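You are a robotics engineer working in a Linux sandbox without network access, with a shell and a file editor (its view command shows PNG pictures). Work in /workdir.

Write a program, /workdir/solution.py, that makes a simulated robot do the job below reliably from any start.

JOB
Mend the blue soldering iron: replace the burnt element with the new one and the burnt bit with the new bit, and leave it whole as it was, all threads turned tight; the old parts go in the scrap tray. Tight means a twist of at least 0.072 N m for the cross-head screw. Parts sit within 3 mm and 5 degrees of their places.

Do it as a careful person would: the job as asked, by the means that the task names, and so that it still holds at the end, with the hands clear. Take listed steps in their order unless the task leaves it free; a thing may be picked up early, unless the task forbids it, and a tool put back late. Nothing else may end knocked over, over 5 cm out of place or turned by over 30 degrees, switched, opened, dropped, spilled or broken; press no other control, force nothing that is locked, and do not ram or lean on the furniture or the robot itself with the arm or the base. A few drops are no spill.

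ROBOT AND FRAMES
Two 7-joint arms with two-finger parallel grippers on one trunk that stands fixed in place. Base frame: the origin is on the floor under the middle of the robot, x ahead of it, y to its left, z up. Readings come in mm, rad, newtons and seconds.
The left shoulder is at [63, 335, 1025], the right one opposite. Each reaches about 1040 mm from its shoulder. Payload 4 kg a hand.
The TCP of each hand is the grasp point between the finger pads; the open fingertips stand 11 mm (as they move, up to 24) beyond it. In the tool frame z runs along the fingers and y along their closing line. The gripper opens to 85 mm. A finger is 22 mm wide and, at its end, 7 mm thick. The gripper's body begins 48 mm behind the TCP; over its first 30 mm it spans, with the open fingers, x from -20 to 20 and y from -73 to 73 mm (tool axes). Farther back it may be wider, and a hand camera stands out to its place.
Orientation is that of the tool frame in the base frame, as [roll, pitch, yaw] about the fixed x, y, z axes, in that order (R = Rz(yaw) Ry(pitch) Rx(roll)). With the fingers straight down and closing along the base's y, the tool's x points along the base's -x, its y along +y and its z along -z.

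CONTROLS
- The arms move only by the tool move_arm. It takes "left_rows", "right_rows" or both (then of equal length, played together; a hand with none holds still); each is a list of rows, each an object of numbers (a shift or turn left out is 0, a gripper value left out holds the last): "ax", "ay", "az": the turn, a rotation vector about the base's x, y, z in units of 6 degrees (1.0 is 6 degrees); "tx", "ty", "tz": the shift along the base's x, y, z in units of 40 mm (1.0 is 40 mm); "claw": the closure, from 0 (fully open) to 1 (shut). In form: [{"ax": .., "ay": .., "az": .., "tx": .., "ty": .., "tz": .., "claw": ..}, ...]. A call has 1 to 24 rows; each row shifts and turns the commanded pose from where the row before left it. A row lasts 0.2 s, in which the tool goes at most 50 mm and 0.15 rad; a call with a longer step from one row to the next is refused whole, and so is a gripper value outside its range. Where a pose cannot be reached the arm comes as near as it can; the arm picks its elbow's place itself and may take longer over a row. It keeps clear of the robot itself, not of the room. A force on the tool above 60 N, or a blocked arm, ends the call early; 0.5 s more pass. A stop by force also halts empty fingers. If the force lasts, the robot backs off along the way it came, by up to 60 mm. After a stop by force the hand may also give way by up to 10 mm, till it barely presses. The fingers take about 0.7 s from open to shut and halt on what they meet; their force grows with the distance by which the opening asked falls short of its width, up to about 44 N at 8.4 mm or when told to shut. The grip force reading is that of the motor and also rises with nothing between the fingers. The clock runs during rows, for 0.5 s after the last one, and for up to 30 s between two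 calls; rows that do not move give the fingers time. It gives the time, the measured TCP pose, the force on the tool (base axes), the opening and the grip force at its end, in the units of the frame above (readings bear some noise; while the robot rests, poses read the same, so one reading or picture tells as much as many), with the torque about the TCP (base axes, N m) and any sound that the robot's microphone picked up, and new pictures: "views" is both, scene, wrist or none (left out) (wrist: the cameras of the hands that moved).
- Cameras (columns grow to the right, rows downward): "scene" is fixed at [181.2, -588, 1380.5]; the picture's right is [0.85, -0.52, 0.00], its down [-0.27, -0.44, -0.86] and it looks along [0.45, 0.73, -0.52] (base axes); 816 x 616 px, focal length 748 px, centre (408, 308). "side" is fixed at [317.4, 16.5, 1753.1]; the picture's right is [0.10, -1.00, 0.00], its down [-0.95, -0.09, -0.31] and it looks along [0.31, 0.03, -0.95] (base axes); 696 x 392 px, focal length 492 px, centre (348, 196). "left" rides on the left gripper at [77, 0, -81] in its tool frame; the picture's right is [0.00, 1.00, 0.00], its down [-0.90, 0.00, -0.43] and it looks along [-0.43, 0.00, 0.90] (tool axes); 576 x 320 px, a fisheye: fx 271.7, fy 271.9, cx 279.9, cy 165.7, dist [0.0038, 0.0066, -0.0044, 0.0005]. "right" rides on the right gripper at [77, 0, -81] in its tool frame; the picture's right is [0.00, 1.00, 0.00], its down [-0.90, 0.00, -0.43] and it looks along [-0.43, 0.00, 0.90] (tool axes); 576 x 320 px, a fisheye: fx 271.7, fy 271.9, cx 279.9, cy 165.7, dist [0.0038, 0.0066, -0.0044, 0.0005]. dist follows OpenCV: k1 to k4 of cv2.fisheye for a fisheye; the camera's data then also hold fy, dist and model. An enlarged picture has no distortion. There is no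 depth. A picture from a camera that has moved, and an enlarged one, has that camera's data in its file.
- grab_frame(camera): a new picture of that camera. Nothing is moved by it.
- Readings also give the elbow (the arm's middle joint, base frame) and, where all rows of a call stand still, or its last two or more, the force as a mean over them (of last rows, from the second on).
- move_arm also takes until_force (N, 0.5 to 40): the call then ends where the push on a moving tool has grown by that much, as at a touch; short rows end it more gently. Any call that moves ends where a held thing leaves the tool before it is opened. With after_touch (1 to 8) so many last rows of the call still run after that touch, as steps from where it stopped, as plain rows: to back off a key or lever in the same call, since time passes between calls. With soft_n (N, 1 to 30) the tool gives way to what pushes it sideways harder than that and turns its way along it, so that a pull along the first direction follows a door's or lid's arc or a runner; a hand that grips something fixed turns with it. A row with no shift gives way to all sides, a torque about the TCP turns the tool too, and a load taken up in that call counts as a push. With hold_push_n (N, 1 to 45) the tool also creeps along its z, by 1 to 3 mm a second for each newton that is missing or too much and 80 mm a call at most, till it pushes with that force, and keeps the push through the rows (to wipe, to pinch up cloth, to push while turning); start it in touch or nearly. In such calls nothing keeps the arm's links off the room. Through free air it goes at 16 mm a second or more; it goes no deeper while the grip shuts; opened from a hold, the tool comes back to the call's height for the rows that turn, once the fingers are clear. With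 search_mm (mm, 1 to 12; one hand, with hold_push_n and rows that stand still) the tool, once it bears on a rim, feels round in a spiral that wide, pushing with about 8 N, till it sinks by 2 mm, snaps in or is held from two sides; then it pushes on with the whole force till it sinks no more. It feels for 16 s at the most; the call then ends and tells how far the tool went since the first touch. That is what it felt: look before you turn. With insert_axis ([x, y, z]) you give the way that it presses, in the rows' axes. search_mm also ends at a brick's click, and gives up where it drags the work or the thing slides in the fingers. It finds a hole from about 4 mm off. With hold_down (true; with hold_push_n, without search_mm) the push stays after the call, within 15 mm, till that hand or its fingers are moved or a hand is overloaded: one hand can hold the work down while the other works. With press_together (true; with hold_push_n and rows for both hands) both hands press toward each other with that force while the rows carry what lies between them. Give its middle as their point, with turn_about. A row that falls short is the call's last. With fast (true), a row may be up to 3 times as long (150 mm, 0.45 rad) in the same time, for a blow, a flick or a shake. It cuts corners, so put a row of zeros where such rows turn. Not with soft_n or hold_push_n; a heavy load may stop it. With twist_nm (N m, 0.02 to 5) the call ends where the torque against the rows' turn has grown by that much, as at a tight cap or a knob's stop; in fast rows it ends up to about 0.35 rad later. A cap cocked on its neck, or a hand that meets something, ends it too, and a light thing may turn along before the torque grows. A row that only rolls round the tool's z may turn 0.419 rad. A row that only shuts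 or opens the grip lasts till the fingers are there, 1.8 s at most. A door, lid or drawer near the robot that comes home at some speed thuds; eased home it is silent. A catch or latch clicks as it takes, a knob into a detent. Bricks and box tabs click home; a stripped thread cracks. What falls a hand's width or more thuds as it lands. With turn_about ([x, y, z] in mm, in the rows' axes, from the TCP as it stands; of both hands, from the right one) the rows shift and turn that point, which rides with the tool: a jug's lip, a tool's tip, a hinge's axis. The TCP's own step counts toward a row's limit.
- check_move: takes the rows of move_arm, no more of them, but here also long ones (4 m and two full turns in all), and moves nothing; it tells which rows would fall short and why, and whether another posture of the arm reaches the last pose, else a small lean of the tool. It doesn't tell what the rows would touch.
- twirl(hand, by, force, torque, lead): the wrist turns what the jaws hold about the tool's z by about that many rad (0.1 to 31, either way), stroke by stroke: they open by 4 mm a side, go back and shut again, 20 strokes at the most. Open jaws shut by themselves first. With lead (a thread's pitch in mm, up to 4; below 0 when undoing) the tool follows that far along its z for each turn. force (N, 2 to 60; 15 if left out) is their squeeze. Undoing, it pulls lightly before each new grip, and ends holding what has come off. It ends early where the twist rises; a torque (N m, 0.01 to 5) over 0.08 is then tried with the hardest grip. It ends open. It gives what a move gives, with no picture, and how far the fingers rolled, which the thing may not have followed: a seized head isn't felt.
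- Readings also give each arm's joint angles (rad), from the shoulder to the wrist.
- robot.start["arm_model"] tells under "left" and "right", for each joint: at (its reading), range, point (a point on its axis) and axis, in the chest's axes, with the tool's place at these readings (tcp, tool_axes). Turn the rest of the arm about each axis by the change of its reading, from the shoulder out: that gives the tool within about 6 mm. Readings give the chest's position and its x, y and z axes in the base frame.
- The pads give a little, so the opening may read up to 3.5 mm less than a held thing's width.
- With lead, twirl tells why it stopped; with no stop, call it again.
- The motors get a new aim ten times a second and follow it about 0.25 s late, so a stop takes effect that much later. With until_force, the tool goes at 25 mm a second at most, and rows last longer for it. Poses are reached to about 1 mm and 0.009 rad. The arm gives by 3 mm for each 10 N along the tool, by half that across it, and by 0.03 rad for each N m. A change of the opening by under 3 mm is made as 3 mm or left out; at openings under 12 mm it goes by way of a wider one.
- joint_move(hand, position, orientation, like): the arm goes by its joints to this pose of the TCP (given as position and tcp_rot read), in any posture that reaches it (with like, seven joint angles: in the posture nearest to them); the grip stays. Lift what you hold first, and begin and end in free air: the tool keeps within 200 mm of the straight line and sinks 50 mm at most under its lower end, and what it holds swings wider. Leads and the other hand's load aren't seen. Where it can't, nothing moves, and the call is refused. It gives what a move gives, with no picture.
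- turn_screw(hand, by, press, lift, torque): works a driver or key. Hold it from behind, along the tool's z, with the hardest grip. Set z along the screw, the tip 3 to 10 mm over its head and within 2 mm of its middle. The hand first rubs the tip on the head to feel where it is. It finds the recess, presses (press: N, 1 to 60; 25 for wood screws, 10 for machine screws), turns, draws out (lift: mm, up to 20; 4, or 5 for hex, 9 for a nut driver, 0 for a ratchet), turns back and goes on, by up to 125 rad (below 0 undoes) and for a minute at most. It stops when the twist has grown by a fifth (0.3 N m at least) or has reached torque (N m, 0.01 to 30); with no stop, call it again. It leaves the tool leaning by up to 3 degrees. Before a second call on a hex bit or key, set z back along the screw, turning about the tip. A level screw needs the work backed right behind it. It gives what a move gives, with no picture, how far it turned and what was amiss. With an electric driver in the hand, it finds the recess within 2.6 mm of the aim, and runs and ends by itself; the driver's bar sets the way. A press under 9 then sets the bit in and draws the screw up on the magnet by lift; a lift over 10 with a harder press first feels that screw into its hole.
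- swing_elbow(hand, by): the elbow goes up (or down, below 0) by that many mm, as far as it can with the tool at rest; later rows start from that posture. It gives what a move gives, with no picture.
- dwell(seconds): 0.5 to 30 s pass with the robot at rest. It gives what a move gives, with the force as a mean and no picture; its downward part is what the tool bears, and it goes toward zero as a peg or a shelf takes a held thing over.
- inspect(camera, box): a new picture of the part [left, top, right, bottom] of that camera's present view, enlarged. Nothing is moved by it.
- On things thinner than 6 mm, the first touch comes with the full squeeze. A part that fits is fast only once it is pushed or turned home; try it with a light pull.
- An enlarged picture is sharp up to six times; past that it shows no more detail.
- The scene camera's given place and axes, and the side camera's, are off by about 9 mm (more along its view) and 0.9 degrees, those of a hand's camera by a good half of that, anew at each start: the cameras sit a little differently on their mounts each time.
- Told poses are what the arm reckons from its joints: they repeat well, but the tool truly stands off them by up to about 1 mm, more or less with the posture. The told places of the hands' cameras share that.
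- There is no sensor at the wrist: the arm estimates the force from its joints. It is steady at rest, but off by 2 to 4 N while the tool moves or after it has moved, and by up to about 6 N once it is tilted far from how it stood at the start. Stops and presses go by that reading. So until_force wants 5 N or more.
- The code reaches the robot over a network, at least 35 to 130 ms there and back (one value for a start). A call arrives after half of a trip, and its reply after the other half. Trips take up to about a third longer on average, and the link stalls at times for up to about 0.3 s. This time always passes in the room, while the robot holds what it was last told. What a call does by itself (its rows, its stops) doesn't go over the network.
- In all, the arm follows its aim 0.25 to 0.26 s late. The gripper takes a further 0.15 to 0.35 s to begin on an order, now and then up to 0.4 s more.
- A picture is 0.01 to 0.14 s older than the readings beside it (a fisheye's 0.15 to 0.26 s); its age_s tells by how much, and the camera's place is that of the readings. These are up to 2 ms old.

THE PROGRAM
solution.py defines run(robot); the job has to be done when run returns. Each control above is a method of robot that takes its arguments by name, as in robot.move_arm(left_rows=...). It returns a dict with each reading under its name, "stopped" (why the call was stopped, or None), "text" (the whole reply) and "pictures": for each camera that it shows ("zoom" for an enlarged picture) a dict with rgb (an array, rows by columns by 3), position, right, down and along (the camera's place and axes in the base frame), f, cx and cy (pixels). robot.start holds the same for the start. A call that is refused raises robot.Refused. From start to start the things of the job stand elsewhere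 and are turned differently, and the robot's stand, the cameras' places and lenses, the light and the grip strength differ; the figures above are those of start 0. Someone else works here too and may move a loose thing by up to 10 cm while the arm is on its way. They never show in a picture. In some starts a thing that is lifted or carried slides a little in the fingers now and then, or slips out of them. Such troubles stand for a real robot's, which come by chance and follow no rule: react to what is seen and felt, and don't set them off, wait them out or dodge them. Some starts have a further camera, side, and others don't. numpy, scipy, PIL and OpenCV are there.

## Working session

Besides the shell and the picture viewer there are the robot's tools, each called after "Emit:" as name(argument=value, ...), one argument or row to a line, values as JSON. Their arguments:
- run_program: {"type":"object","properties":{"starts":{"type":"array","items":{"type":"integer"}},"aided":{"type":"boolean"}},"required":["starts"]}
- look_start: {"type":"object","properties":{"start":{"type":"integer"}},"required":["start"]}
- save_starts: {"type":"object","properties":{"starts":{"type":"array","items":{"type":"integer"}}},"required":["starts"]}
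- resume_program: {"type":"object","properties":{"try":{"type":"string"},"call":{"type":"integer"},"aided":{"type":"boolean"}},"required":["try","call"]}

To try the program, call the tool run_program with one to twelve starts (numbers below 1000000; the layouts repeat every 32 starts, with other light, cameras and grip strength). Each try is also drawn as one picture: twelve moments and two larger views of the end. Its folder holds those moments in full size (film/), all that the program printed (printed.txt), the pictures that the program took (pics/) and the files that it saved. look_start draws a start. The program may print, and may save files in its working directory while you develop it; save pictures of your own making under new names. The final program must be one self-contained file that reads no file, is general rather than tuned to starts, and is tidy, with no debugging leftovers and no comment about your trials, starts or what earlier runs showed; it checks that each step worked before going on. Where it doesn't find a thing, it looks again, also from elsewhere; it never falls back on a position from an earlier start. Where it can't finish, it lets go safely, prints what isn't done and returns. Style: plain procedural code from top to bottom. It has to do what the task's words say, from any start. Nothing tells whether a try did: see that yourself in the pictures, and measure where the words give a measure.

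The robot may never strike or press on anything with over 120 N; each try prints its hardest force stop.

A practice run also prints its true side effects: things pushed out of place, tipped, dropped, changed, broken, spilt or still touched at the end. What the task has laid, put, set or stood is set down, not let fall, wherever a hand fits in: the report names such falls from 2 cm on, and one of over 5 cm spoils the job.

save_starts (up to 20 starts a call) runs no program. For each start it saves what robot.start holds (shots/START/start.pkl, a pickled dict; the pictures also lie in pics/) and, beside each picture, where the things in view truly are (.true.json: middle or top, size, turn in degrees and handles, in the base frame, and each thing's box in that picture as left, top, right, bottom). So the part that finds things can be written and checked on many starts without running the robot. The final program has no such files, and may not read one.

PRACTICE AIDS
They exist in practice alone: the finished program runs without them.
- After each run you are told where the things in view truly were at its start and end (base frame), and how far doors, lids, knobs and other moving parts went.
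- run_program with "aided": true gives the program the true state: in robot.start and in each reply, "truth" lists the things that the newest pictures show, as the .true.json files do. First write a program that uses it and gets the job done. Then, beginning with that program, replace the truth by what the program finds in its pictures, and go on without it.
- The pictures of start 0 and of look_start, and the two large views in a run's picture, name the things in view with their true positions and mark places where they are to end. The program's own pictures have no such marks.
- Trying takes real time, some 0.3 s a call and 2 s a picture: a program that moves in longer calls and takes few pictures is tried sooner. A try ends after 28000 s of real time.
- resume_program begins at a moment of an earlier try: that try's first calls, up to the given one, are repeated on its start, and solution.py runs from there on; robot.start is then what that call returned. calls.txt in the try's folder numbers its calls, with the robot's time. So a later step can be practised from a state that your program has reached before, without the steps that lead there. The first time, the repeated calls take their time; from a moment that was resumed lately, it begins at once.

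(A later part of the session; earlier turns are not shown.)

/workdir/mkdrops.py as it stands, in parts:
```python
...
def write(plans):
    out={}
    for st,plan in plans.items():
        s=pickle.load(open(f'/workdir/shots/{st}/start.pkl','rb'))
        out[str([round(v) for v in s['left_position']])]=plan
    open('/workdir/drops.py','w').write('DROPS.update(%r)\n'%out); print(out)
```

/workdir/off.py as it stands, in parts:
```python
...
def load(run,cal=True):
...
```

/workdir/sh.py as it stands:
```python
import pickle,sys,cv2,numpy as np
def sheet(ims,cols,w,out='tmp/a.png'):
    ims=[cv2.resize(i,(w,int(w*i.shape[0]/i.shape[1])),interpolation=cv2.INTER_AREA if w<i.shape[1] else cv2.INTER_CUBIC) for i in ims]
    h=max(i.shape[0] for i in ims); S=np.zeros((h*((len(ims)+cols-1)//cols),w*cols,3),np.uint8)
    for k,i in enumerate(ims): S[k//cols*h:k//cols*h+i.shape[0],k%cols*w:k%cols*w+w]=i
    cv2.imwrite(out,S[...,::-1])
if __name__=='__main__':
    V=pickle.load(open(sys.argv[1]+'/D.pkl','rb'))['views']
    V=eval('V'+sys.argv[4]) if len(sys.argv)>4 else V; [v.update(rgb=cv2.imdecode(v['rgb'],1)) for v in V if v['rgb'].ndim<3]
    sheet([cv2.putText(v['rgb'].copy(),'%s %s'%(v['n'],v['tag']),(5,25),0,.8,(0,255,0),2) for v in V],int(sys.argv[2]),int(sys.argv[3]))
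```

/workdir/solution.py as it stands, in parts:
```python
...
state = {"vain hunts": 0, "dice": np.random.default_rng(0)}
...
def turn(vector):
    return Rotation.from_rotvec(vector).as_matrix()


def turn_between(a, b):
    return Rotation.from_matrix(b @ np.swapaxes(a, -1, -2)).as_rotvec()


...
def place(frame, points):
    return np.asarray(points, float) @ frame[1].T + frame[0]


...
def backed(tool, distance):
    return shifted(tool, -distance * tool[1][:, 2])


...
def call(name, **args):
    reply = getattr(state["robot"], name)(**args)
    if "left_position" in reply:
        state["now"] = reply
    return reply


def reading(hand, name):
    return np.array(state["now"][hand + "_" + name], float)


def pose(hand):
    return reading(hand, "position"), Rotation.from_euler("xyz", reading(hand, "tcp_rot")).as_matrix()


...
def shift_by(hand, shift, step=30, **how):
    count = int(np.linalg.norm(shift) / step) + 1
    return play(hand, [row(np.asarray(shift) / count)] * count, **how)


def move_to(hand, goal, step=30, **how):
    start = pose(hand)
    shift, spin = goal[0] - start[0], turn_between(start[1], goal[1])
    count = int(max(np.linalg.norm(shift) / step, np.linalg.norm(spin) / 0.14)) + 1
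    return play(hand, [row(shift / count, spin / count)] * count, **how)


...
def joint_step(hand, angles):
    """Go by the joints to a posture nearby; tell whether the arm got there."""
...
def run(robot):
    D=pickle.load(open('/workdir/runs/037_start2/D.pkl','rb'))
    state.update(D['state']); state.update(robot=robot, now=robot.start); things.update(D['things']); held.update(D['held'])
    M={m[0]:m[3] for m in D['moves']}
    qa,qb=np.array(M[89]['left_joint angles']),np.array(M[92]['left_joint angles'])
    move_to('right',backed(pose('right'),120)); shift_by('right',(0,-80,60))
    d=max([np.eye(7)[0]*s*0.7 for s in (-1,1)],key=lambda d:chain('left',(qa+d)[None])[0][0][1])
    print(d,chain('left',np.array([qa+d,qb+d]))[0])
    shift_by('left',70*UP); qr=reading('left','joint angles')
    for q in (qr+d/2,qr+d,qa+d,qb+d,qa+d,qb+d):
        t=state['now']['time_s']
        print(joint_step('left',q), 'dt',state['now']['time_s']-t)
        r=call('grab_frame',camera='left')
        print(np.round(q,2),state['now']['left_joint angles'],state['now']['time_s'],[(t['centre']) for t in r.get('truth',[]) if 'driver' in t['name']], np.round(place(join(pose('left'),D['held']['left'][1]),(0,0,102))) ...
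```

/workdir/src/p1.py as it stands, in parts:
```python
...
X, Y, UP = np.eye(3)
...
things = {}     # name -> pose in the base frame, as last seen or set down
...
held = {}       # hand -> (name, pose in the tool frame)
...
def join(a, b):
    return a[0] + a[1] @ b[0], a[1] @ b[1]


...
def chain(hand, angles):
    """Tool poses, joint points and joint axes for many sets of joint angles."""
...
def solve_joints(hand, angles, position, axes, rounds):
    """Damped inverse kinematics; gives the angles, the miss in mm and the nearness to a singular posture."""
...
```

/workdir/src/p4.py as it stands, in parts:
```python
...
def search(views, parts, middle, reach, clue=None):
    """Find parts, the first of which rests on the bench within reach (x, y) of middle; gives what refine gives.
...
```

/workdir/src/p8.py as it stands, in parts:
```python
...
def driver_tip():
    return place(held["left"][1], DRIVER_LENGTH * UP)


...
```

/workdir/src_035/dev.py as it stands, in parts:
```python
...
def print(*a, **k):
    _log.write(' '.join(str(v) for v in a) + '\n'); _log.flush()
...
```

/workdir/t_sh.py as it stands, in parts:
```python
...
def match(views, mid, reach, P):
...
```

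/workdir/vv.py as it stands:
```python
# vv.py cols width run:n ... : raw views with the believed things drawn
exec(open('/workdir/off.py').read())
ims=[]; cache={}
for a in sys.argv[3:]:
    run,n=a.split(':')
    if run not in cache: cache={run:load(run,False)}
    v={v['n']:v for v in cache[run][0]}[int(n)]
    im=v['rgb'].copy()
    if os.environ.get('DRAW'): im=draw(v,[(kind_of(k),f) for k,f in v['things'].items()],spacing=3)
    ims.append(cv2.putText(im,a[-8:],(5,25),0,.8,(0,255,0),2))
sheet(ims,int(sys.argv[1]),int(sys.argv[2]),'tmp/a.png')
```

Emit:
resume_program(
  try="037_start2",
  call=91,
  aided=true,
)

```text
start 2: the program crashed; ended at 236 s after 11 calls; force stops 0; side effects: none; picture: runs/041_start2/film.png
truly, at the start (base frame, mm): new element middle [527.0, 131.0, 789.0], turned 70.0 degrees; new bit middle [604.0, 243.0, 777.0], turned -119.0 degrees; cross-head screw middle [636.0, 1.0, 882.0], turned -90.0 degrees; cross-head screw middle [603.0, 20.0, 882.0], turned -90.0 degrees; burnt element middle [625.0, 20.0, 918.0], turned -90.0 degrees; burnt bit middle [625.0, 20.0, 977.0], turned -90.0 degrees; iron scrap top [693.0, -386.0, 744.0], turned -103.0 degrees; cross screwdriver middle [516.0, -214.0, 755.0], turned 99.0 degrees
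truly, at the end (base frame, mm): new element middle [527.0, 131.0, 789.0], turned 70.0 degrees; new bit middle [604.0, 243.0, 777.0], turned -119.0 degrees; cross-head screw middle [636.0, 1.0, 882.0], turned -90.0 degrees; cross-head screw middle [636.0, 39.0, 882.0], turned -90.0 degrees; cross-head screw middle [603.0, 20.0, 882.0], turned -90.0 degrees; burnt element middle [625.0, 20.0, 918.0], turned -90.0 degrees; burnt bit middle [689.0, -416.0, 748.0], turned 79.0 degrees; iron scrap top [693.0, -387.0, 744.0], turned -102.0 degrees; scrap tray middle [693.0, -387.0, 752.0], turned -102.0 degrees; screw block middle [739.0, -175.0, 751.0], turned -89.0 degrees; cross screwdriver middle [543.0, 511.0, 755.0], turned 2.0 degrees; spares block middle [626.0, 282.0, 751.0], turned -119.0 degrees
[-0.7 -0.  -0.  -0.  -0.  -0.  -0. ] [[ 599.1989236   405.12613127 1085.60653262]
 [ 605.16100746  432.42827307 1148.56891341]]
True dt 1.8000000000000114
[ 0.21  0.31  0.49  1.4  -0.84  1.34 -0.76] [0.199, 0.309, 0.475, 1.391, -0.829, 1.335, -0.766] 225.8 [[611.0, 184.0, 1108.0]] [ 610.  183. 1109.]
True dt 1.8999999999999773
[-0.14  0.31  0.49  1.4  -0.84  1.34 -0.76] [-0.15, 0.309, 0.476, 1.395, -0.834, 1.335, -0.761] 227.7 [[628.0, 381.0, 1108.0]] [ 627.  380. 1110.]
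True dt 1.3000000000000114
[-0.14  0.35  0.48  1.57 -0.91  1.2  -0.6 ] [-0.136, 0.353, 0.492, 1.571, -0.911, 1.197, -0.588] 229.0 [[628.0, 382.0, 1037.0]] [ 628.  381. 1039.]
Traceback (most recent call last):
  File "solution.py", line 1792, in run
    print(joint_step('left',q), 'dt',state['now']['time_s']-t)
          ~~~~~~~~~~^^^^^^^^^^
  File "solution.py", line 372, in joint_step
    check_grip(hand, stopped)
    ~~~~~~~~~~^^^^^^^^^^^^^^^
  File "solution.py", line 154, in check_grip
    raise Dropped(name, join(pose(hand), grasp)[0])
<run_path>.Dropped: ('driver', array([ 600.69715589,  437.35100485, 1157.74769963]))
```

```bash
cd /workdir; cat runs/041_start2/calls.txt | tail -8; python - <<'E'
exec(open('/workdir/off.py').read())
for p in ('p7','p8'): exec(open(f'/workdir/src/{p}.py').read())
V,D=load('037_start2',False); things.update(D['things']); held.update(D['held'])
M={m[0]:m[3] for m in D['moves']}
qa,qb=np.array(M[89]['left_joint angles']),np.array(M[92]['left_joint angles'])
d=np.eye(7)[0]*-0.7
L=np.linspace(qa+d,qb+d,21); at,fa,_,_=chain('left',L); foot=at+fa@held['left'][1][0]
for k in range(21): print(k/20,foot[k],np.linalg.norm(foot[k]-(600.7,437.35,1157.75)).round(1), 'g in tool',(-UP)@fa[k])
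for m in D['moves'][-22:]: print(m[0],m[1],m[2],m[3]['left_gripper_width'],m[3]['left_gripper_force'])
E
ls runs/041_start2/film
```

```text
95 225.8 s joint_move
96 225.9 s grab_frame
97 227.7 s joint_move
98 227.7 s grab_frame
99 229.0 s joint_move
100 229.1 s grab_frame
101 234.9 s joint_move
102 235.6 s move_arm
0.0 [ 578.43  423.35 1117.93] 47.7 g in tool [ 0.38 -0.52  0.77]
0.05 [ 582.09  428.62 1118.79] 44.1 g in tool [ 0.41 -0.46  0.79]
0.1 [ 585.39  433.56 1119.7 ] 41.2 g in tool [ 0.44 -0.4   0.81]
0.15 [ 588.36  438.14 1120.72] 39.0 g in tool [ 0.46 -0.33  0.82]
0.2 [ 591.01  442.31 1121.91] 37.5 g in tool [ 0.46 -0.27  0.84]
0.25 [ 593.37  446.04 1123.32] 36.3 g in tool [ 0.46 -0.21  0.86]
0.3 [ 595.46  449.29 1125.  ] 35.3 g in tool [ 0.44 -0.16  0.88]
0.35 [ 597.3   452.04 1127.  ] 34.2 g in tool [ 0.42 -0.1   0.9 ]
0.4 [ 598.92  454.23 1129.35] 33.1 g in tool [ 0.39 -0.06  0.92]
0.45 [ 600.32  455.82 1132.08] 31.6 g in tool [ 0.35 -0.03  0.94]
0.5 [ 601.53  456.77 1135.23] 29.7 g in tool [ 0.31 -0.    0.95]
0.55 [ 602.57  457.04 1138.81] 27.4 g in tool [0.26 0.01 0.96]
0.6 [ 603.46  456.56 1142.83] 24.5 g in tool [0.22 0.02 0.98]
0.65 [ 604.19  455.3  1147.3 ] 21.1 g in tool [0.17 0.01 0.98]
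0.7 [ 604.78  453.21 1152.2 ] 17.3 g in tool [ 0.13 -0.01  0.99]
0.75 [ 605.23  450.23 1157.53] 13.7 g in tool [ 0.1  -0.04  0.99]
0.8 [ 605.55  446.31 1163.26] 11.6 g in tool [ 0.08 -0.07  0.99]
0.85 [ 605.72  441.41 1169.35] 13.3 g in tool [ 0.06 -0.12  0.99]
0.9 [ 605.72  435.49 1175.77] 18.8 g in tool [ 0.06 -0.16  0.98]
0.95 [ 605.55  428.5  1182.45] 26.7 g in tool [ 0.07 -0.21  0.97]
1.0 [ 605.18  420.4  1189.35] 36.1 g in tool [ 0.09 -0.26  0.96]
63 move_arm 158.3 85.2 0.1
64 move_arm 159.7 60.4 0.1
65 joint_move 168.6 60.4 0.1
67 joint_move 171.7 60.4 0.1
68 joint_move 174.1 60.4 0.1
70 move_arm 178.3 60.4 0.1
71 move_arm 180.2 33.2 29.9
72 move_arm 181.5 33.2 29.8
73 move_arm 182.7 33.2 30.2
75 joint_move 185.1 33.2 29.8
76 joint_move 187.6 33.2 30.1
77 joint_move 190.0 33.2 29.7
78 joint_move 192.6 33.2 30.4
79 joint_move 195.1 33.2 30.1
80 joint_move 198.2 33.2 29.3
81 joint_move 201.3 33.2 29.6
82 joint_move 202.6 33.2 29.8
83 joint_move 206.4 33.2 29.9
86 joint_move 213.9 33.2 29.3
89 joint_move 219.1 33.2 30.1
92 joint_move 227.6 32.4 29.4
95 joint_move 229.9 32.4 29.3
00_219s.png
01_219s.png
02_219s.png
03_235s.png
04_235s.png
05_235s.png
06_235s.png
07_235s.png
08_235s.png
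09_236s.png
10_236s.png
11_236s.png
```

View /workdir/runs/041_start2/film.png

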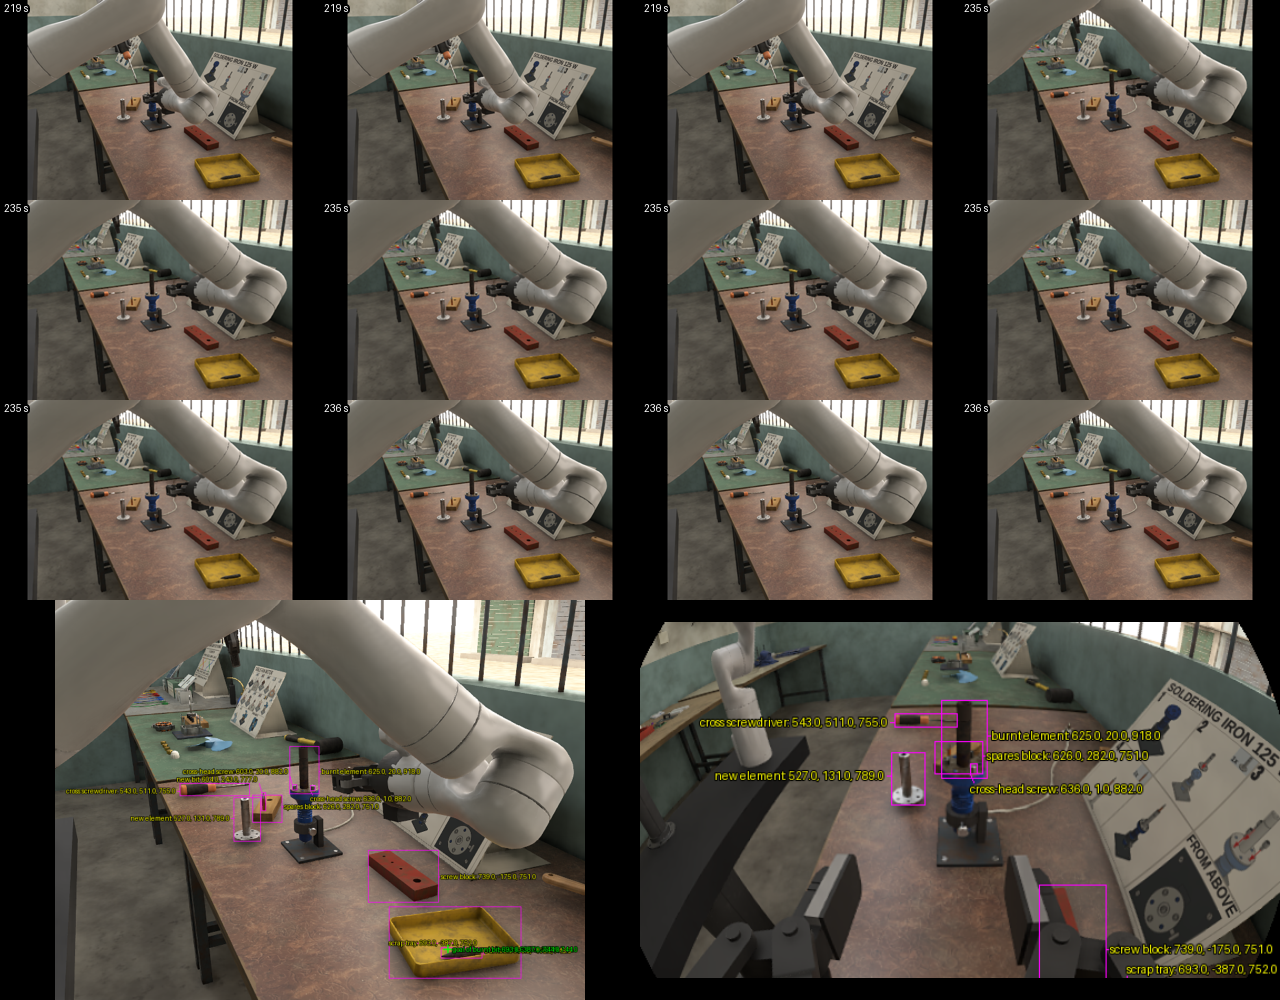

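```bash
cd /workdir; cat > t_e38.py <<'E'
import pickle,re,glob,numpy as np,os
np.set_printoptions(precision=2,suppress=True,linewidth=200)
for f in sorted(glob.glob('runs/0[23]*/log.txt')):
    run=f.split('/')[1]; L=open(f).read().split('\n')
    hits=[re.match(r'\s*STOP (\d+) (\w+) stopped \((\w+) hand\): the held thing left',l) for l in L]
    hits=[m for m in hits if m]
    if not hits: continue
    C={int(l.split()[0]):l.split() for l in open(f'runs/{run}/calls.txt')}
    try: M=pickle.load(open(f'runs/{run}/D.pkl','rb')).get('moves',[])
    except Exception: M=[]
    idx={m[0]:i for i,m in enumerate(M)}
    for m in hits:
        n=int(m[1]); h=m[3]
        s=' '.join('%s:%.1f'%(C[k][3][:5],float(C[k][1])-float(C[k-1][1])) for k in range(n-3,n+1) if k in C and k-1 in C)
        dq=np.array(M[idx[n]][3][h+'_joint angles'])-M[idx[n]-1][3][h+'_joint angles'] if n in idx else ''
        print(run,n,m[2],h,s,dq)
E
python t_e38.py; sed -n 565,582p runs/035_start1003/calls.txt
```

```text
025_start3 67 joint_move right move_:2.0 move_:1.4 move_:1.4 joint:2.8 [ 0.06 -0.04  0.06 -0.01 -0.05  0.07 -0.35]
027_start0 43 joint_move right move_:1.4 move_:2.5 joint:1.8 joint:1.4 [ 0.08 -0.03  0.1  -0.03  0.09  0.05 -0.03]
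028_start2 469 joint_move right move_:1.8 joint:2.4 joint:1.5 joint:1.6 [-0.11  0.22 -0.09 -0.11  0.03 -0.05 -0.14]
029_start0 65 joint_move right move_:1.9 move_:1.5 move_:1.4 joint:4.7 [ 0.06 -0.06  0.03 -0.1   0.02  0.2  -1.03]
029_start27 440 joint_move right move_:1.8 dwell:1.5 move_:1.6 joint:2.5 [-0.13 -0.16 -0.07  0.49 -0.18 -0.43  0.28]
031_start28 564 joint_move right move_:0.7 move_:1.4 move_:1.8 joint:2.6 [ 0.02 -0.19  0.03 -0.03  0.11  0.13 -0.22]
031_start28 589 joint_move right move_:1.8 joint:2.2 joint:1.7 joint:1.4 [-0.02  0.07 -0.03  0.04 -0.05 -0.1   0.08]
032_start13 838 joint_move right move_:1.7 move_:1.5 move_:1.4 joint:3.4 [ 0.03 -0.06  0.04 -0.01 -0.06  0.1  -0.5 ]
033_start13 599 joint_move left move_:1.7 move_:1.4 move_:1.3 joint:1.8 [-0.11 -0.26  0.07  0.01  0.09  0.19 -0.17]
034_start3 833 joint_move right move_:0.8 move_:1.4 move_:1.8 joint:1.6 [ 0.02 -0.07  0.04 -0.02  0.04 -0.08 -0.07]
034_start3 1442 joint_move left joint:3.2 joint:3.6 joint:2.7 joint:2.6 [-0.06  0.32 -0.01  0.12 -0.16  0.07  0.51]
565 1141.5 s joint_move
566 1143.9 s joint_move
567 1144.2 s inspect
568 1146.2 s move_arm
569 1148.0 s move_arm
570 1148.7 s move_arm
571 1149.5 s move_arm
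572 1150.6 s move_arm
573 1152.4 s move_arm
574 1153.6 s joint_move
575 1155.4 s joint_move
576 1157.1 s joint_move
577 1158.9 s joint_move
578 1161.0 s joint_move
579 1161.3 s inspect
580 1161.8 s inspect
581 1163.3 s move_arm
582 1166.7 s move_arm
```

```bash
cd /workdir; python - <<'E'
exec(open('/workdir/off.py').read())
for p in ('p7','p8'): exec(open(f'/workdir/src/{p}.py').read())
V,D=load('037_start2',False); things.update(D['things']); held.update(D['held'])
M={m[0]:m[3] for m in D['moves']}
qa,qb=np.array(M[89]['left_joint angles']),np.array(M[92]['left_joint angles'])
d=np.eye(7)[0]*-0.7
at,fa=chain('left',np.array([qa+d,qb+d]))[:2]; s=np.linspace(0,1,21)[:,None]
A,F=at[0]+s*(at[1]-at[0]),turn(s*turn_between(fa[0],fa[1]))@fa[0]
foot=A+F@held['left'][1][0]
print(np.linalg.norm(foot-(600.7,437.35,1157.75),axis=1))
E
cat src/p[1-9].py > solution.py; cat >> solution.py <<'E'
import pickle
np.set_printoptions(precision=2,suppress=True,linewidth=200)
def run(robot):
    D=pickle.load(open('/workdir/runs/037_start2/D.pkl','rb'))
    state.update(D['state']); state.update(robot=robot, now=robot.start); things.update(D['things']); held.update(D['held'])
    M={m[0]:m[3] for m in D['moves']}
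    qa,qb=np.array(M[89]['left_joint angles']),np.array(M[92]['left_joint angles'])
    move_to('right',backed(pose('right'),120)); shift_by('right',(0,-80,60))
    d=np.eye(7)[0]*-0.7
    shift_by('left',70*UP); qr=reading('left','joint angles'); shift_by('left',10*UP)
    for q in (qr+d/3,qr+2*d/3,qr+d,qa+d,qb+d,qa+d,qb+d,qa+d,qb+d):
        t=state['now']['time_s']
        try: print(joint_step('left',q), 'dt',state['now']['time_s']-t)
        except Dropped:
            print('DROP',state['now']['time_s']-t, pose('left'),reading('left','joint angles'),(reading('left','joint angles')-qa-d)/(qb-qa)); return
        r=call('grab_frame',camera='left')
        print(np.round(q,2),state['now']['left_joint angles'],state['now']['time_s'],[(t['centre']) for t in r.get('truth',[]) if 'driver' in t['name']], np.round(place(join(pose('left'),D['held']['left'][1]),(0,0,102))))
E
```

```text
[47.73 45.25 42.85 40.52 38.28 36.15 34.15 32.3  30.63 29.19 28.02 27.16 26.65 26.53 26.82 27.51 28.59 30.03 31.8  33.85 36.14]
```

Emit:
resume_program(
  try="037_start2",
  call=91,
  aided=true,
)

```text
start 2: the program ran to its end; ended at 270 s after 22 calls; force stops 0; side effects: bay screwdriver is still touched; picture: runs/042_start2/film.png
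truly, at the start (base frame, mm): new element middle [527.0, 131.0, 789.0], turned 70.0 degrees; new bit middle [604.0, 243.0, 777.0], turned -119.0 degrees; cross-head screw middle [636.0, 1.0, 882.0], turned -90.0 degrees; cross-head screw middle [603.0, 20.0, 882.0], turned -90.0 degrees; burnt element middle [625.0, 20.0, 918.0], turned -90.0 degrees; burnt bit middle [625.0, 20.0, 977.0], turned -90.0 degrees; iron scrap top [693.0, -386.0, 744.0], turned -103.0 degrees; cross screwdriver middle [516.0, -214.0, 755.0], turned 99.0 degrees
truly, at the end (base frame, mm): new element middle [527.0, 131.0, 789.0], turned 70.0 degrees; new bit middle [604.0, 243.0, 777.0], turned -119.0 degrees; cross-head screw middle [636.0, 1.0, 882.0], turned -90.0 degrees; cross-head screw middle [636.0, 39.0, 882.0], turned -90.0 degrees; cross-head screw middle [603.0, 20.0, 882.0], turned -90.0 degrees; burnt element middle [625.0, 20.0, 918.0], turned -90.0 degrees; burnt bit middle [689.0, -416.0, 748.0], turned 79.0 degrees; iron scrap top [693.0, -387.0, 744.0], turned -102.0 degrees; cross screwdriver middle [602.0, 448.0, 1090.0], turned 100.0 degrees; scrap tray middle [693.0, -387.0, 752.0], turned -102.0 degrees; screw block middle [739.0, -175.0, 751.0], turned -89.0 degrees; spares block middle [626.0, 282.0, 751.0], turned -119.0 degrees
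True dt 1.3999999999999773
[ 0.33  0.31  0.49  1.4  -0.84  1.34 -0.76] [0.349, 0.311, 0.518, 1.393, -0.841, 1.344, -0.761] 226.2 [[590.0, 121.0, 1108.0]] [ 589.  120. 1109.]
True dt 1.700000000000017
[ 0.1   0.31  0.49  1.4  -0.84  1.34 -0.76] [0.079, 0.309, 0.473, 1.395, -0.834, 1.335, -0.761] 227.9 [[624.0, 249.0, 1108.0]] [ 623.  248. 1110.]
True dt 1.5999999999999943
[-0.14  0.31  0.49  1.4  -0.84  1.34 -0.76] [-0.157, 0.311, 0.466, 1.389, -0.829, 1.339, -0.763] 229.5 [[628.0, 381.0, 1108.0]] [ 627.  381. 1109.]
True dt 1.3000000000000114
[-0.14  0.35  0.48  1.57 -0.91  1.2  -0.6 ] [-0.138, 0.351, 0.49, 1.576, -0.915, 1.196, -0.586] 230.8 [[628.0, 382.0, 1038.0]] [ 628.  381. 1040.]
True dt 7.899999999999977
[ 0.35  0.78  1.3   0.72 -0.56  1.89 -3.02] [0.356, 0.773, 1.288, 0.721, -0.552, 1.88, -3.021] 238.7 [[602.0, 447.0, 1090.0]] [ 604.  448. 1091.]
True dt 7.700000000000017
[-0.14  0.35  0.48  1.57 -0.91  1.2  -0.6 ] [-0.112, 0.354, 0.527, 1.574, -0.922, 1.203, -0.581] 246.4 [[629.0, 383.0, 1037.0]] [ 628.  382. 1039.]
True dt 7.799999999999983
[ 0.35  0.78  1.3   0.72 -0.56  1.89 -3.02] [0.354, 0.773, 1.286, 0.717, -0.55, 1.883, -3.026] 254.2 [[602.0, 448.0, 1091.0]] [ 604.  448. 1092.]
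True dt 7.800000000000011
[-0.14  0.35  0.48  1.57 -0.91  1.2  -0.6 ] [-0.136, 0.353, 0.494, 1.567, -0.911, 1.203, -0.597] 262.0 [[629.0, 382.0, 1038.0]] [ 628.  381. 1040.]
True dt 7.899999999999977
[ 0.35  0.78  1.3   0.72 -0.56  1.89 -3.02] [0.354, 0.771, 1.279, 0.723, -0.543, 1.876, -3.025] 269.9 [[602.0, 448.0, 1090.0]] [ 604.  448. 1091.]
```

```bash
cd /workdir; python - <<'E'
s=open('solution.py').read()
s=s.replace("; shift_by('left',10*UP)","").replace("(qr+d/3,qr+2*d/3,qr+d,qa+d,qb+d,qa+d,qb+d,qa+d,qb+d)","(qr+d/2,qr+d,qa+d,qb+d,qa+d,qb+d)")
open('solution.py','w').write(s)
E
```

```text
(no output)
```

Emit:
resume_program(
  try="037_start2",
  call=91,
  aided=true,
)

```text
start 2: the program ran to its end; ended at 251 s after 15 calls; force stops 0; side effects: none; picture: runs/043_start2/film.png
truly, at the start (base frame, mm): new element middle [527.0, 131.0, 789.0], turned 70.0 degrees; new bit middle [604.0, 243.0, 777.0], turned -119.0 degrees; cross-head screw middle [636.0, 1.0, 882.0], turned -90.0 degrees; cross-head screw middle [603.0, 20.0, 882.0], turned -90.0 degrees; burnt element middle [625.0, 20.0, 918.0], turned -90.0 degrees; burnt bit middle [625.0, 20.0, 977.0], turned -90.0 degrees; iron scrap top [693.0, -386.0, 744.0], turned -103.0 degrees; cross screwdriver middle [516.0, -214.0, 755.0], turned 99.0 degrees
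truly, at the end (base frame, mm): new element middle [527.0, 131.0, 789.0], turned 70.0 degrees; new bit middle [604.0, 243.0, 777.0], turned -119.0 degrees; cross-head screw middle [636.0, 1.0, 882.0], turned -90.0 degrees; cross-head screw middle [636.0, 39.0, 882.0], turned -90.0 degrees; cross-head screw middle [603.0, 20.0, 882.0], turned -90.0 degrees; burnt element middle [625.0, 20.0, 918.0], turned -90.0 degrees; burnt bit middle [689.0, -416.0, 748.0], turned 79.0 degrees; iron scrap top [693.0, -387.0, 744.0], turned -102.0 degrees; scrap tray middle [693.0, -387.0, 752.0], turned -102.0 degrees; screw block middle [739.0, -175.0, 751.0], turned -89.0 degrees; cross screwdriver middle [562.0, 446.0, 753.0], turned 43.0 degrees; spares block middle [626.0, 282.0, 751.0], turned -119.0 degrees
True dt 1.8000000000000114
[ 0.21  0.31  0.49  1.4  -0.84  1.34 -0.76] [0.199, 0.309, 0.475, 1.391, -0.829, 1.335, -0.766] 225.8 [[611.0, 184.0, 1108.0]] [ 610.  183. 1109.]
True dt 1.6999999999999886
[-0.14  0.31  0.49  1.4  -0.84  1.34 -0.76] [-0.145, 0.309, 0.485, 1.395, -0.836, 1.339, -0.757] 227.5 [[627.0, 382.0, 1108.0]] [ 626.  381. 1109.]
True dt 1.3000000000000114
[-0.14  0.35  0.48  1.57 -0.91  1.2  -0.6 ] [-0.134, 0.353, 0.494, 1.567, -0.909, 1.203, -0.59] 228.8 [[629.0, 382.0, 1038.0]] [ 628.  381. 1039.]
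True dt 7.799999999999983
[ 0.35  0.78  1.3   0.72 -0.56  1.89 -3.02] [0.346, 0.77, 1.271, 0.716, -0.546, 1.881, -3.025] 236.6 [[603.0, 448.0, 1090.0]] [ 604.  448. 1091.]
True dt 7.800000000000011
[-0.14  0.35  0.48  1.57 -0.91  1.2  -0.6 ] [-0.124, 0.354, 0.511, 1.567, -0.915, 1.208, -0.59] 244.4 [[628.0, 382.0, 1038.0]] [ 627.  381. 1040.]
DROP 6.799999999999983 (array([ 609.1,  448.2, 1123.9]), array([[-0.99, -0.01,  0.15],
       [ 0.04,  0.95,  0.31],
       [-0.14,  0.32, -0.94]])) [ 0.54  0.66  1.28  1.09 -0.45  1.49 -2.6 ] [1.37 0.73 0.97 0.56 1.34 0.42 0.83]
```

```bash
cd /workdir; python - <<'E'
exec(open('/workdir/off.py').read())
for p in ('p7','p8'): exec(open(f'/workdir/src/{p}.py').read())
V,D=load('037_start2',False); things.update(D['things']); held.update(D['held'])
M={m[0]:m[3] for m in D['moves']}
qa,qb=np.array(M[89]['left_joint angles']),np.array(M[92]['left_joint angles'])
d=np.eye(7)[0]*-0.7
L=np.linspace(qa+d,qb+d,21); at,fa,pts,_=chain('left',L)
q=np.array([0.54,0.66,1.28,1.09,-0.45,1.49,-2.6]); a,f,p,_=chain('left',q[None]); print(a,p[0,3], 'tip',a[0]+f[0]@driver_tip())
for k in range(8,21): print(k/20,at[k],np.linalg.norm(at[k]-a[0]).round(1),'ang',np.degrees(turn_between(fa[k],f[0]))@fa[k],'elbow',pts[k,3],'tip',at[k]+fa[k]@driver_tip())
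E
tail -5 runs/043_start2/calls.txt
```

```text
[[ 609.16  444.73 1124.85]] [ 290.55  203.38 1353.56] tip [633.47 493.25 972.75]
0.4 [ 612.16  442.99 1090.54] 34.5 ang [-26.42  22.15 -42.8 ] elbow [ 273.82  325.03 1387.36] tip [659.55 401.72 941.78]
0.45 [ 612.45  445.98 1092.54] 32.5 ang [-26.23  18.34 -37.84] elbow [ 281.46  319.3  1382.63] tip [655.44 409.72 941.16]
0.5 [ 612.53  448.44 1095.02] 30.3 ang [-25.63  14.6  -32.8 ] elbow [ 288.83  313.21 1377.73] tip [651.07 417.63 941.25]
0.55 [ 612.43  450.33 1098.  ] 27.6 ang [-24.64  10.97 -27.67] elbow [ 295.92  306.77 1372.67] tip [646.49 425.39 942.12]
0.6 [ 612.15  451.59 1101.51] 24.5 ang [-23.25   7.49 -22.47] elbow [ 302.72  299.99 1367.44] tip [641.74 432.93 943.86]
0.65 [ 611.72  452.18 1105.57] 20.8 ang [-21.48   4.21 -17.19] elbow [ 309.19  292.89 1362.07] tip [636.87 440.19 946.5 ]
0.7 [ 611.15  452.03 1110.18] 16.5 ang [-19.34   1.17 -11.82] elbow [ 315.34  285.49 1356.53] tip [631.92 447.08 950.11]
0.75 [ 610.46  451.08 1115.35] 11.5 ang [-16.86  -1.6   -6.37] elbow [ 321.14  277.79 1350.85] tip [626.93 453.53 954.72]
0.8 [ 609.65  449.29 1121.04] 6.0 ang [-14.05  -4.06  -0.85] elbow [ 326.59  269.82 1345.02] tip [621.95 459.44 960.34]
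0.85 [ 608.72  446.58 1127.26] 3.1 ang [-10.95  -6.17   4.74] elbow [ 331.68  261.59 1339.05] tip [617.   464.71 967.  ]
0.9 [ 607.67  442.9  1133.95] 9.4 ang [-7.57 -7.89 10.4 ] elbow [ 336.38  253.12 1332.94] tip [612.11 469.25 974.68]
0.95 [ 606.49  438.2  1141.07] 17.7 ang [-3.96 -9.18 16.13] elbow [ 340.7   244.43 1326.69] tip [607.3  472.96 983.37]
1.0 [ 605.16  432.43 1148.57] 27.0 ang [ -0.15 -10.02  21.91] elbow [ 344.62  235.53 1320.31] tip [602.57 475.74 993.02]
102 236.7 s grab_frame
103 244.4 s joint_move
104 244.5 s grab_frame
105 250.5 s joint_move
106 251.2 s move_arm
```

```bash
cd /workdir; sed -i "s/        print(run,n,m\[2\],h,s,dq)/        print(run,n,m[2],h,s,dq,'after',np.array(M[idx[n]+1][3][h+'_joint angles'])-M[idx[n]][3][h+'_joint angles'] if n in idx else '')/" t_e38.py; python t_e38.py | sed 's/.*after/after/'; python - <<'E'
exec(open('/workdir/off.py').read())
for p in ('p7','p8'): exec(open(f'/workdir/src/{p}.py').read())
V,D=load('037_start2',False); things.update(D['things']); held.update(D['held'])
M={m[0]:m[3] for m in D['moves']}
qa,qb=np.array(M[89]['left_joint angles']),np.array(M[92]['left_joint angles'])
d=np.eye(7)[0]*-0.7
at,fa=chain('left',np.array([qa+d,qb+d]))[:2]; s=np.linspace(0,1,21)[:,None]
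F=turn(s*turn_between(fa[0],fa[1]))@fa[0]
q=np.array([0.54,0.66,1.28,1.09,-0.45,1.49,-2.6]); a,f,p,_=chain('left',q[None])
for k in range(12,21): print(k/20,np.degrees(turn_between(F[k],f[0]))@F[k])
E
```

```text
after [ 0.74 -0.7   0.19  0.55  0.68  0.03 -2.04]
after [-0.  0.  0.  0. -0. -0.  0.]
after [ 0. -0.  0.  0.  0.  0.  0.]
after [0. 0. 0. 0. 0. 0. 0.]
after [ 0. -0. -0. -0. -0.  0.  0.]
after [ 0.  0.  0.  0.  0. -0.  0.]
after [ 0.  0.  0.  0.  0. -0.  0.]
after [ 0.  0.  0. -0.  0.  0.  0.]
after [ 0.  0.  0.  0.  0. -0.  0.]
after [0. 0. 0. 0. 0. 0. 0.]
after [ 0. -0.  0.  0.  0.  0.  0.]
0.6 [ -6.06  14.4  -18.8 ]
0.65 [ -5.34  11.36 -13.7 ]
0.7 [-4.61  8.32 -8.6 ]
0.75 [-3.89  5.27 -3.51]
0.8 [-3.15  2.22  1.58]
0.85 [-2.41 -0.83  6.67]
0.9 [-1.66 -3.89 11.75]
0.95 [-0.91 -6.96 16.83]
1.0 [ -0.15 -10.02  21.91]
```

```bash
cd /workdir; python - <<'E'
exec(open('/workdir/off.py').read())
for p in ('p7','p8'): exec(open(f'/workdir/src/{p}.py').read())
V,D=load('037_start2',False); things.update(D['things']); held.update(D['held'])
M={m[0]:m[3] for m in D['moves']}
qa,qb=np.array(M[89]['left_joint angles']),np.array(M[92]['left_joint angles'])
d=np.eye(7)[0]*-0.7; qa+=d; qb+=d
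q=np.array([0.54,0.66,1.28,1.09,-0.45,1.49,-2.6]); a,f,p,_=chain('left',q[None])
at,fa,pts,_=chain('left',np.array([qa,qb]))
for back in (0,50,100,140,200,250,309):
    e=at-back*fa[:,:,2]; m=a[0]-back*f[0][:,2]; s=(m-e[0])@(e[1]-e[0])/np.sum((e[1]-e[0])**2); print(back,e,m,'share',s,'off',m-e[0]-s*(e[1]-e[0]))
# other postures that reach the goal pose
dice=np.random.default_rng(0); Q=qb+dice.normal(size=(400,7))*0.5
Q,miss,_=solve_joints('left',Q,np.tile(at[1],(400,1)),np.tile(fa[1],(400,1,1)),40); Q=Q[miss<1]
for z in Q[np.argsort(Q[:,2])][::20]: print(z,(q-qa)/(z-qa))
E
```

```text
0 [[ 599.2   405.13 1085.61]
 [ 605.16  432.43 1148.57]] [ 609.16  444.73 1124.85] share 0.7610998000157647 off [ 5.43 18.83 -8.68]
50 [[ 574.67  425.74 1123.99]
 [ 605.99  418.67 1196.63]] [ 601.52  429.38 1171.82] share 0.6800733304571982 off [ 5.56  8.45 -1.57]
100 [[ 550.13  446.36 1162.37]
 [ 606.82  404.9  1244.69]] [ 593.89  414.03 1218.79] share 0.7229368947815231 off [ 2.77 -2.36 -3.1 ]
140 [[ 530.51  462.86 1193.07]
 [ 607.48  393.89 1283.14]] [ 587.77  401.75 1256.36] share 0.7621017927789195 off [-1.39 -8.55 -5.35]
200 [[ 501.07  487.6  1239.12]
 [ 608.48  377.38 1340.81]] [ 578.61  383.33 1312.72] share 0.802475699882684 off [ -8.65 -15.81  -8.  ]
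250 [[ 476.53  508.22 1277.5 ]
 [ 609.3   363.61 1388.88]] [ 570.97  367.98 1359.69] share 0.8238841382895455 off [-14.95 -21.1   -9.57]
309 [[ 447.58  532.55 1322.79]
 [ 610.28  347.37 1445.59]] [ 561.96  349.87 1415.11] share 0.8408902846820118 off [-22.44 -26.97 -10.94]
[ 0.36  0.79  1.36  0.72 -0.61  1.9  -2.99] [1.36 0.7  0.91 0.56 1.54 0.42 0.84]
[ 0.36  0.8   1.37  0.72 -0.61  1.9  -2.99] [1.35 0.69 0.9  0.56 1.56 0.42 0.84]
[ 0.36  0.8   1.37  0.72 -0.62  1.9  -2.99] [1.35 0.69 0.9  0.56 1.58 0.42 0.84]
[ 0.37  0.81  1.42  0.72 -0.65  1.91 -2.98] [1.34 0.67 0.85 0.56 1.79 0.41 0.84]
[ 0.37  0.82  1.46  0.72 -0.69  1.93 -2.96] [1.33 0.65 0.81 0.56 2.12 0.4  0.85]
[ 0.38  0.84  1.53  0.72 -0.75  1.95 -2.94] [1.32 0.63 0.76 0.56 2.85 0.39 0.85]
[ 0.38  0.87  1.6   0.72 -0.8   1.97 -2.92] [1.32 0.6  0.71 0.56 4.34 0.38 0.86]
[ 0.38  0.88  1.65  0.72 -0.85  1.98 -2.91] [1.31 0.58 0.68 0.56 7.69 0.37 0.87]
```

```bash
cd /workdir; cat offall.py; cat pv.py; cat > t_g1.py <<'E'
import re,glob,collections,numpy as np
Q=collections.defaultdict(list)
for f in sorted(glob.glob('runs/03[0-7]*/log.txt')):
    L=[l for l in open(f) if 'fit#' in l]
    for a,b in zip(L,L[1:]):
        ma,mb=[re.search(r"fit#(\d+) v \[(\d+)\] \['pivot', '(\w+)'\] q ([\d.]+)",x) for x in (a,b)]
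        if ma and mb and ma[2]==mb[2] and ma[3]==mb[3]: Q[ma[3]].append((max(float(ma[4]),float(mb[4])),f.split('/')[1],ma[2]))
for k,v in Q.items():
    q=np.array([x[0] for x in v]); print(k,len(v),np.percentile(q,[0,1,5,25,50,75]),sorted(v)[:8])
E
python t_g1.py
```

```text
exec(open('/workdir/off.py').read())
for p in ('p7','p8','p9'): exec(compile(open(f'/workdir/src/{p}.py').read(),p,'exec'))
def cp(run,k):
    V,D=load(run,False); s,a,b,c=pickle.load(open(f'/workdir/runs/{run}/cp{k}.pkl','rb')); things.update(a); hosts.clear(); hosts.update(b); held.clear(); held.update(c); return V,D
# pv.py cols width RUN from to : the program's own pictures between two calls
import sys,glob,os,json,cv2
from sh import sheet
cols,w,run=int(sys.argv[1]),int(sys.argv[2]),sys.argv[3]
F=sorted(glob.glob(f'/workdir/runs/{run}/pics/*zoom.png'),key=lambda f:int(os.path.basename(f).split('_')[0]))
C=[int(l.split()[0]) for l in open(f'/workdir/runs/{run}/calls.txt') if 'inspect' in l]; print(len(F),len(C))
P=dict(zip(C,F))
a=sys.argv[4:]
ns=[int(x) for x in a[0].split(',')] if ',' in a[0] or len(a)==1 else [n for n in sorted(P) if int(a[0])<=n<=int(a[1])]
ims=[]
for n in ns:
    j=json.load(open(P[n][:-3]+'json')); print(n,j['position'],j['along'],j['f'])
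    ims.append(cv2.putText(cv2.imread(P[n])[...,::-1].copy(),str(n),(5,30),0,1,(0,255,0),2))
sheet(ims,cols,w)
bit 29 [0.32   0.3312 0.364  0.43   0.49   0.57  ] [(0.32, '033_start7', '128'), (0.36, '032_start18', '49'), (0.37, '033_start18', '89'), (0.38, '030_start30', '49'), (0.38, '034_start5', '1615'), (0.43, '031_start28', '69'), (0.43, '033_start26', '1052'), (0.43, '037_start2', '48')]
driver 1116 [0.33 0.38 0.43 0.5  0.55 0.6 ] [(0.33, '034_start27', '1353'), (0.34, '033_start13', '707'), (0.34, '033_start13', '708'), (0.34, '033_start13', '709'), (0.35, '032_start18', '129'), (0.35, '033_start26', '265'), (0.36, '034_start27', '1359'), (0.36, '034_start5', '1061')]
screw 57 [0.34  0.368 0.448 0.57  0.62  0.66 ] [(0.34, '030_start38', '628'), (0.39, '031_start28', '1105'), (0.4, '030_start48', '633'), (0.46, '030_start48', '469'), (0.48, '034_start5', '1160'), (0.49, '030_start38', '536'), (0.52, '030_start30', '465'), (0.53, '030_start48', '494')]
element 28 [0.3    0.354  0.5035 0.66   0.72   0.74  ] [(0.3, '030_start30', '722'), (0.5, '034_start3', '867'), (0.51, '032_start18', '757'), (0.52, '033_start26', '847'), (0.58, '033_start26', '850'), (0.59, '034_start3', '870'), (0.66, '031_start28', '683'), (0.66, '034_start3', '748')]
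```

```bash
cd /workdir; python pv.py 2 500 035_start1003 579,580 && cp tmp/a.png tmp/b.png; python vv.py 4 400 033_start7:128 032_start18:49 033_start18:89 034_start5:1615 030_start30:722 034_start3:867 030_start38:628 031_start28:1105 && python - <<'E'
import cv2,numpy as np
a,b=cv2.imread('tmp/a.png'),cv2.imread('tmp/b.png'); b=np.pad(b,((0,0),(0,a.shape[1]-b.shape[1]),(0,0))); cv2.imwrite('tmp/a.png',np.vstack([a,b]))
E
```

```text
264 264
579 [531.7, 189.3, 1033.5] [0.3798, -0.5923, -0.7106] 1243.9
580 [531.7, 189.3, 1033.4] [0.3796, -0.5921, -0.7109] 373.3
```

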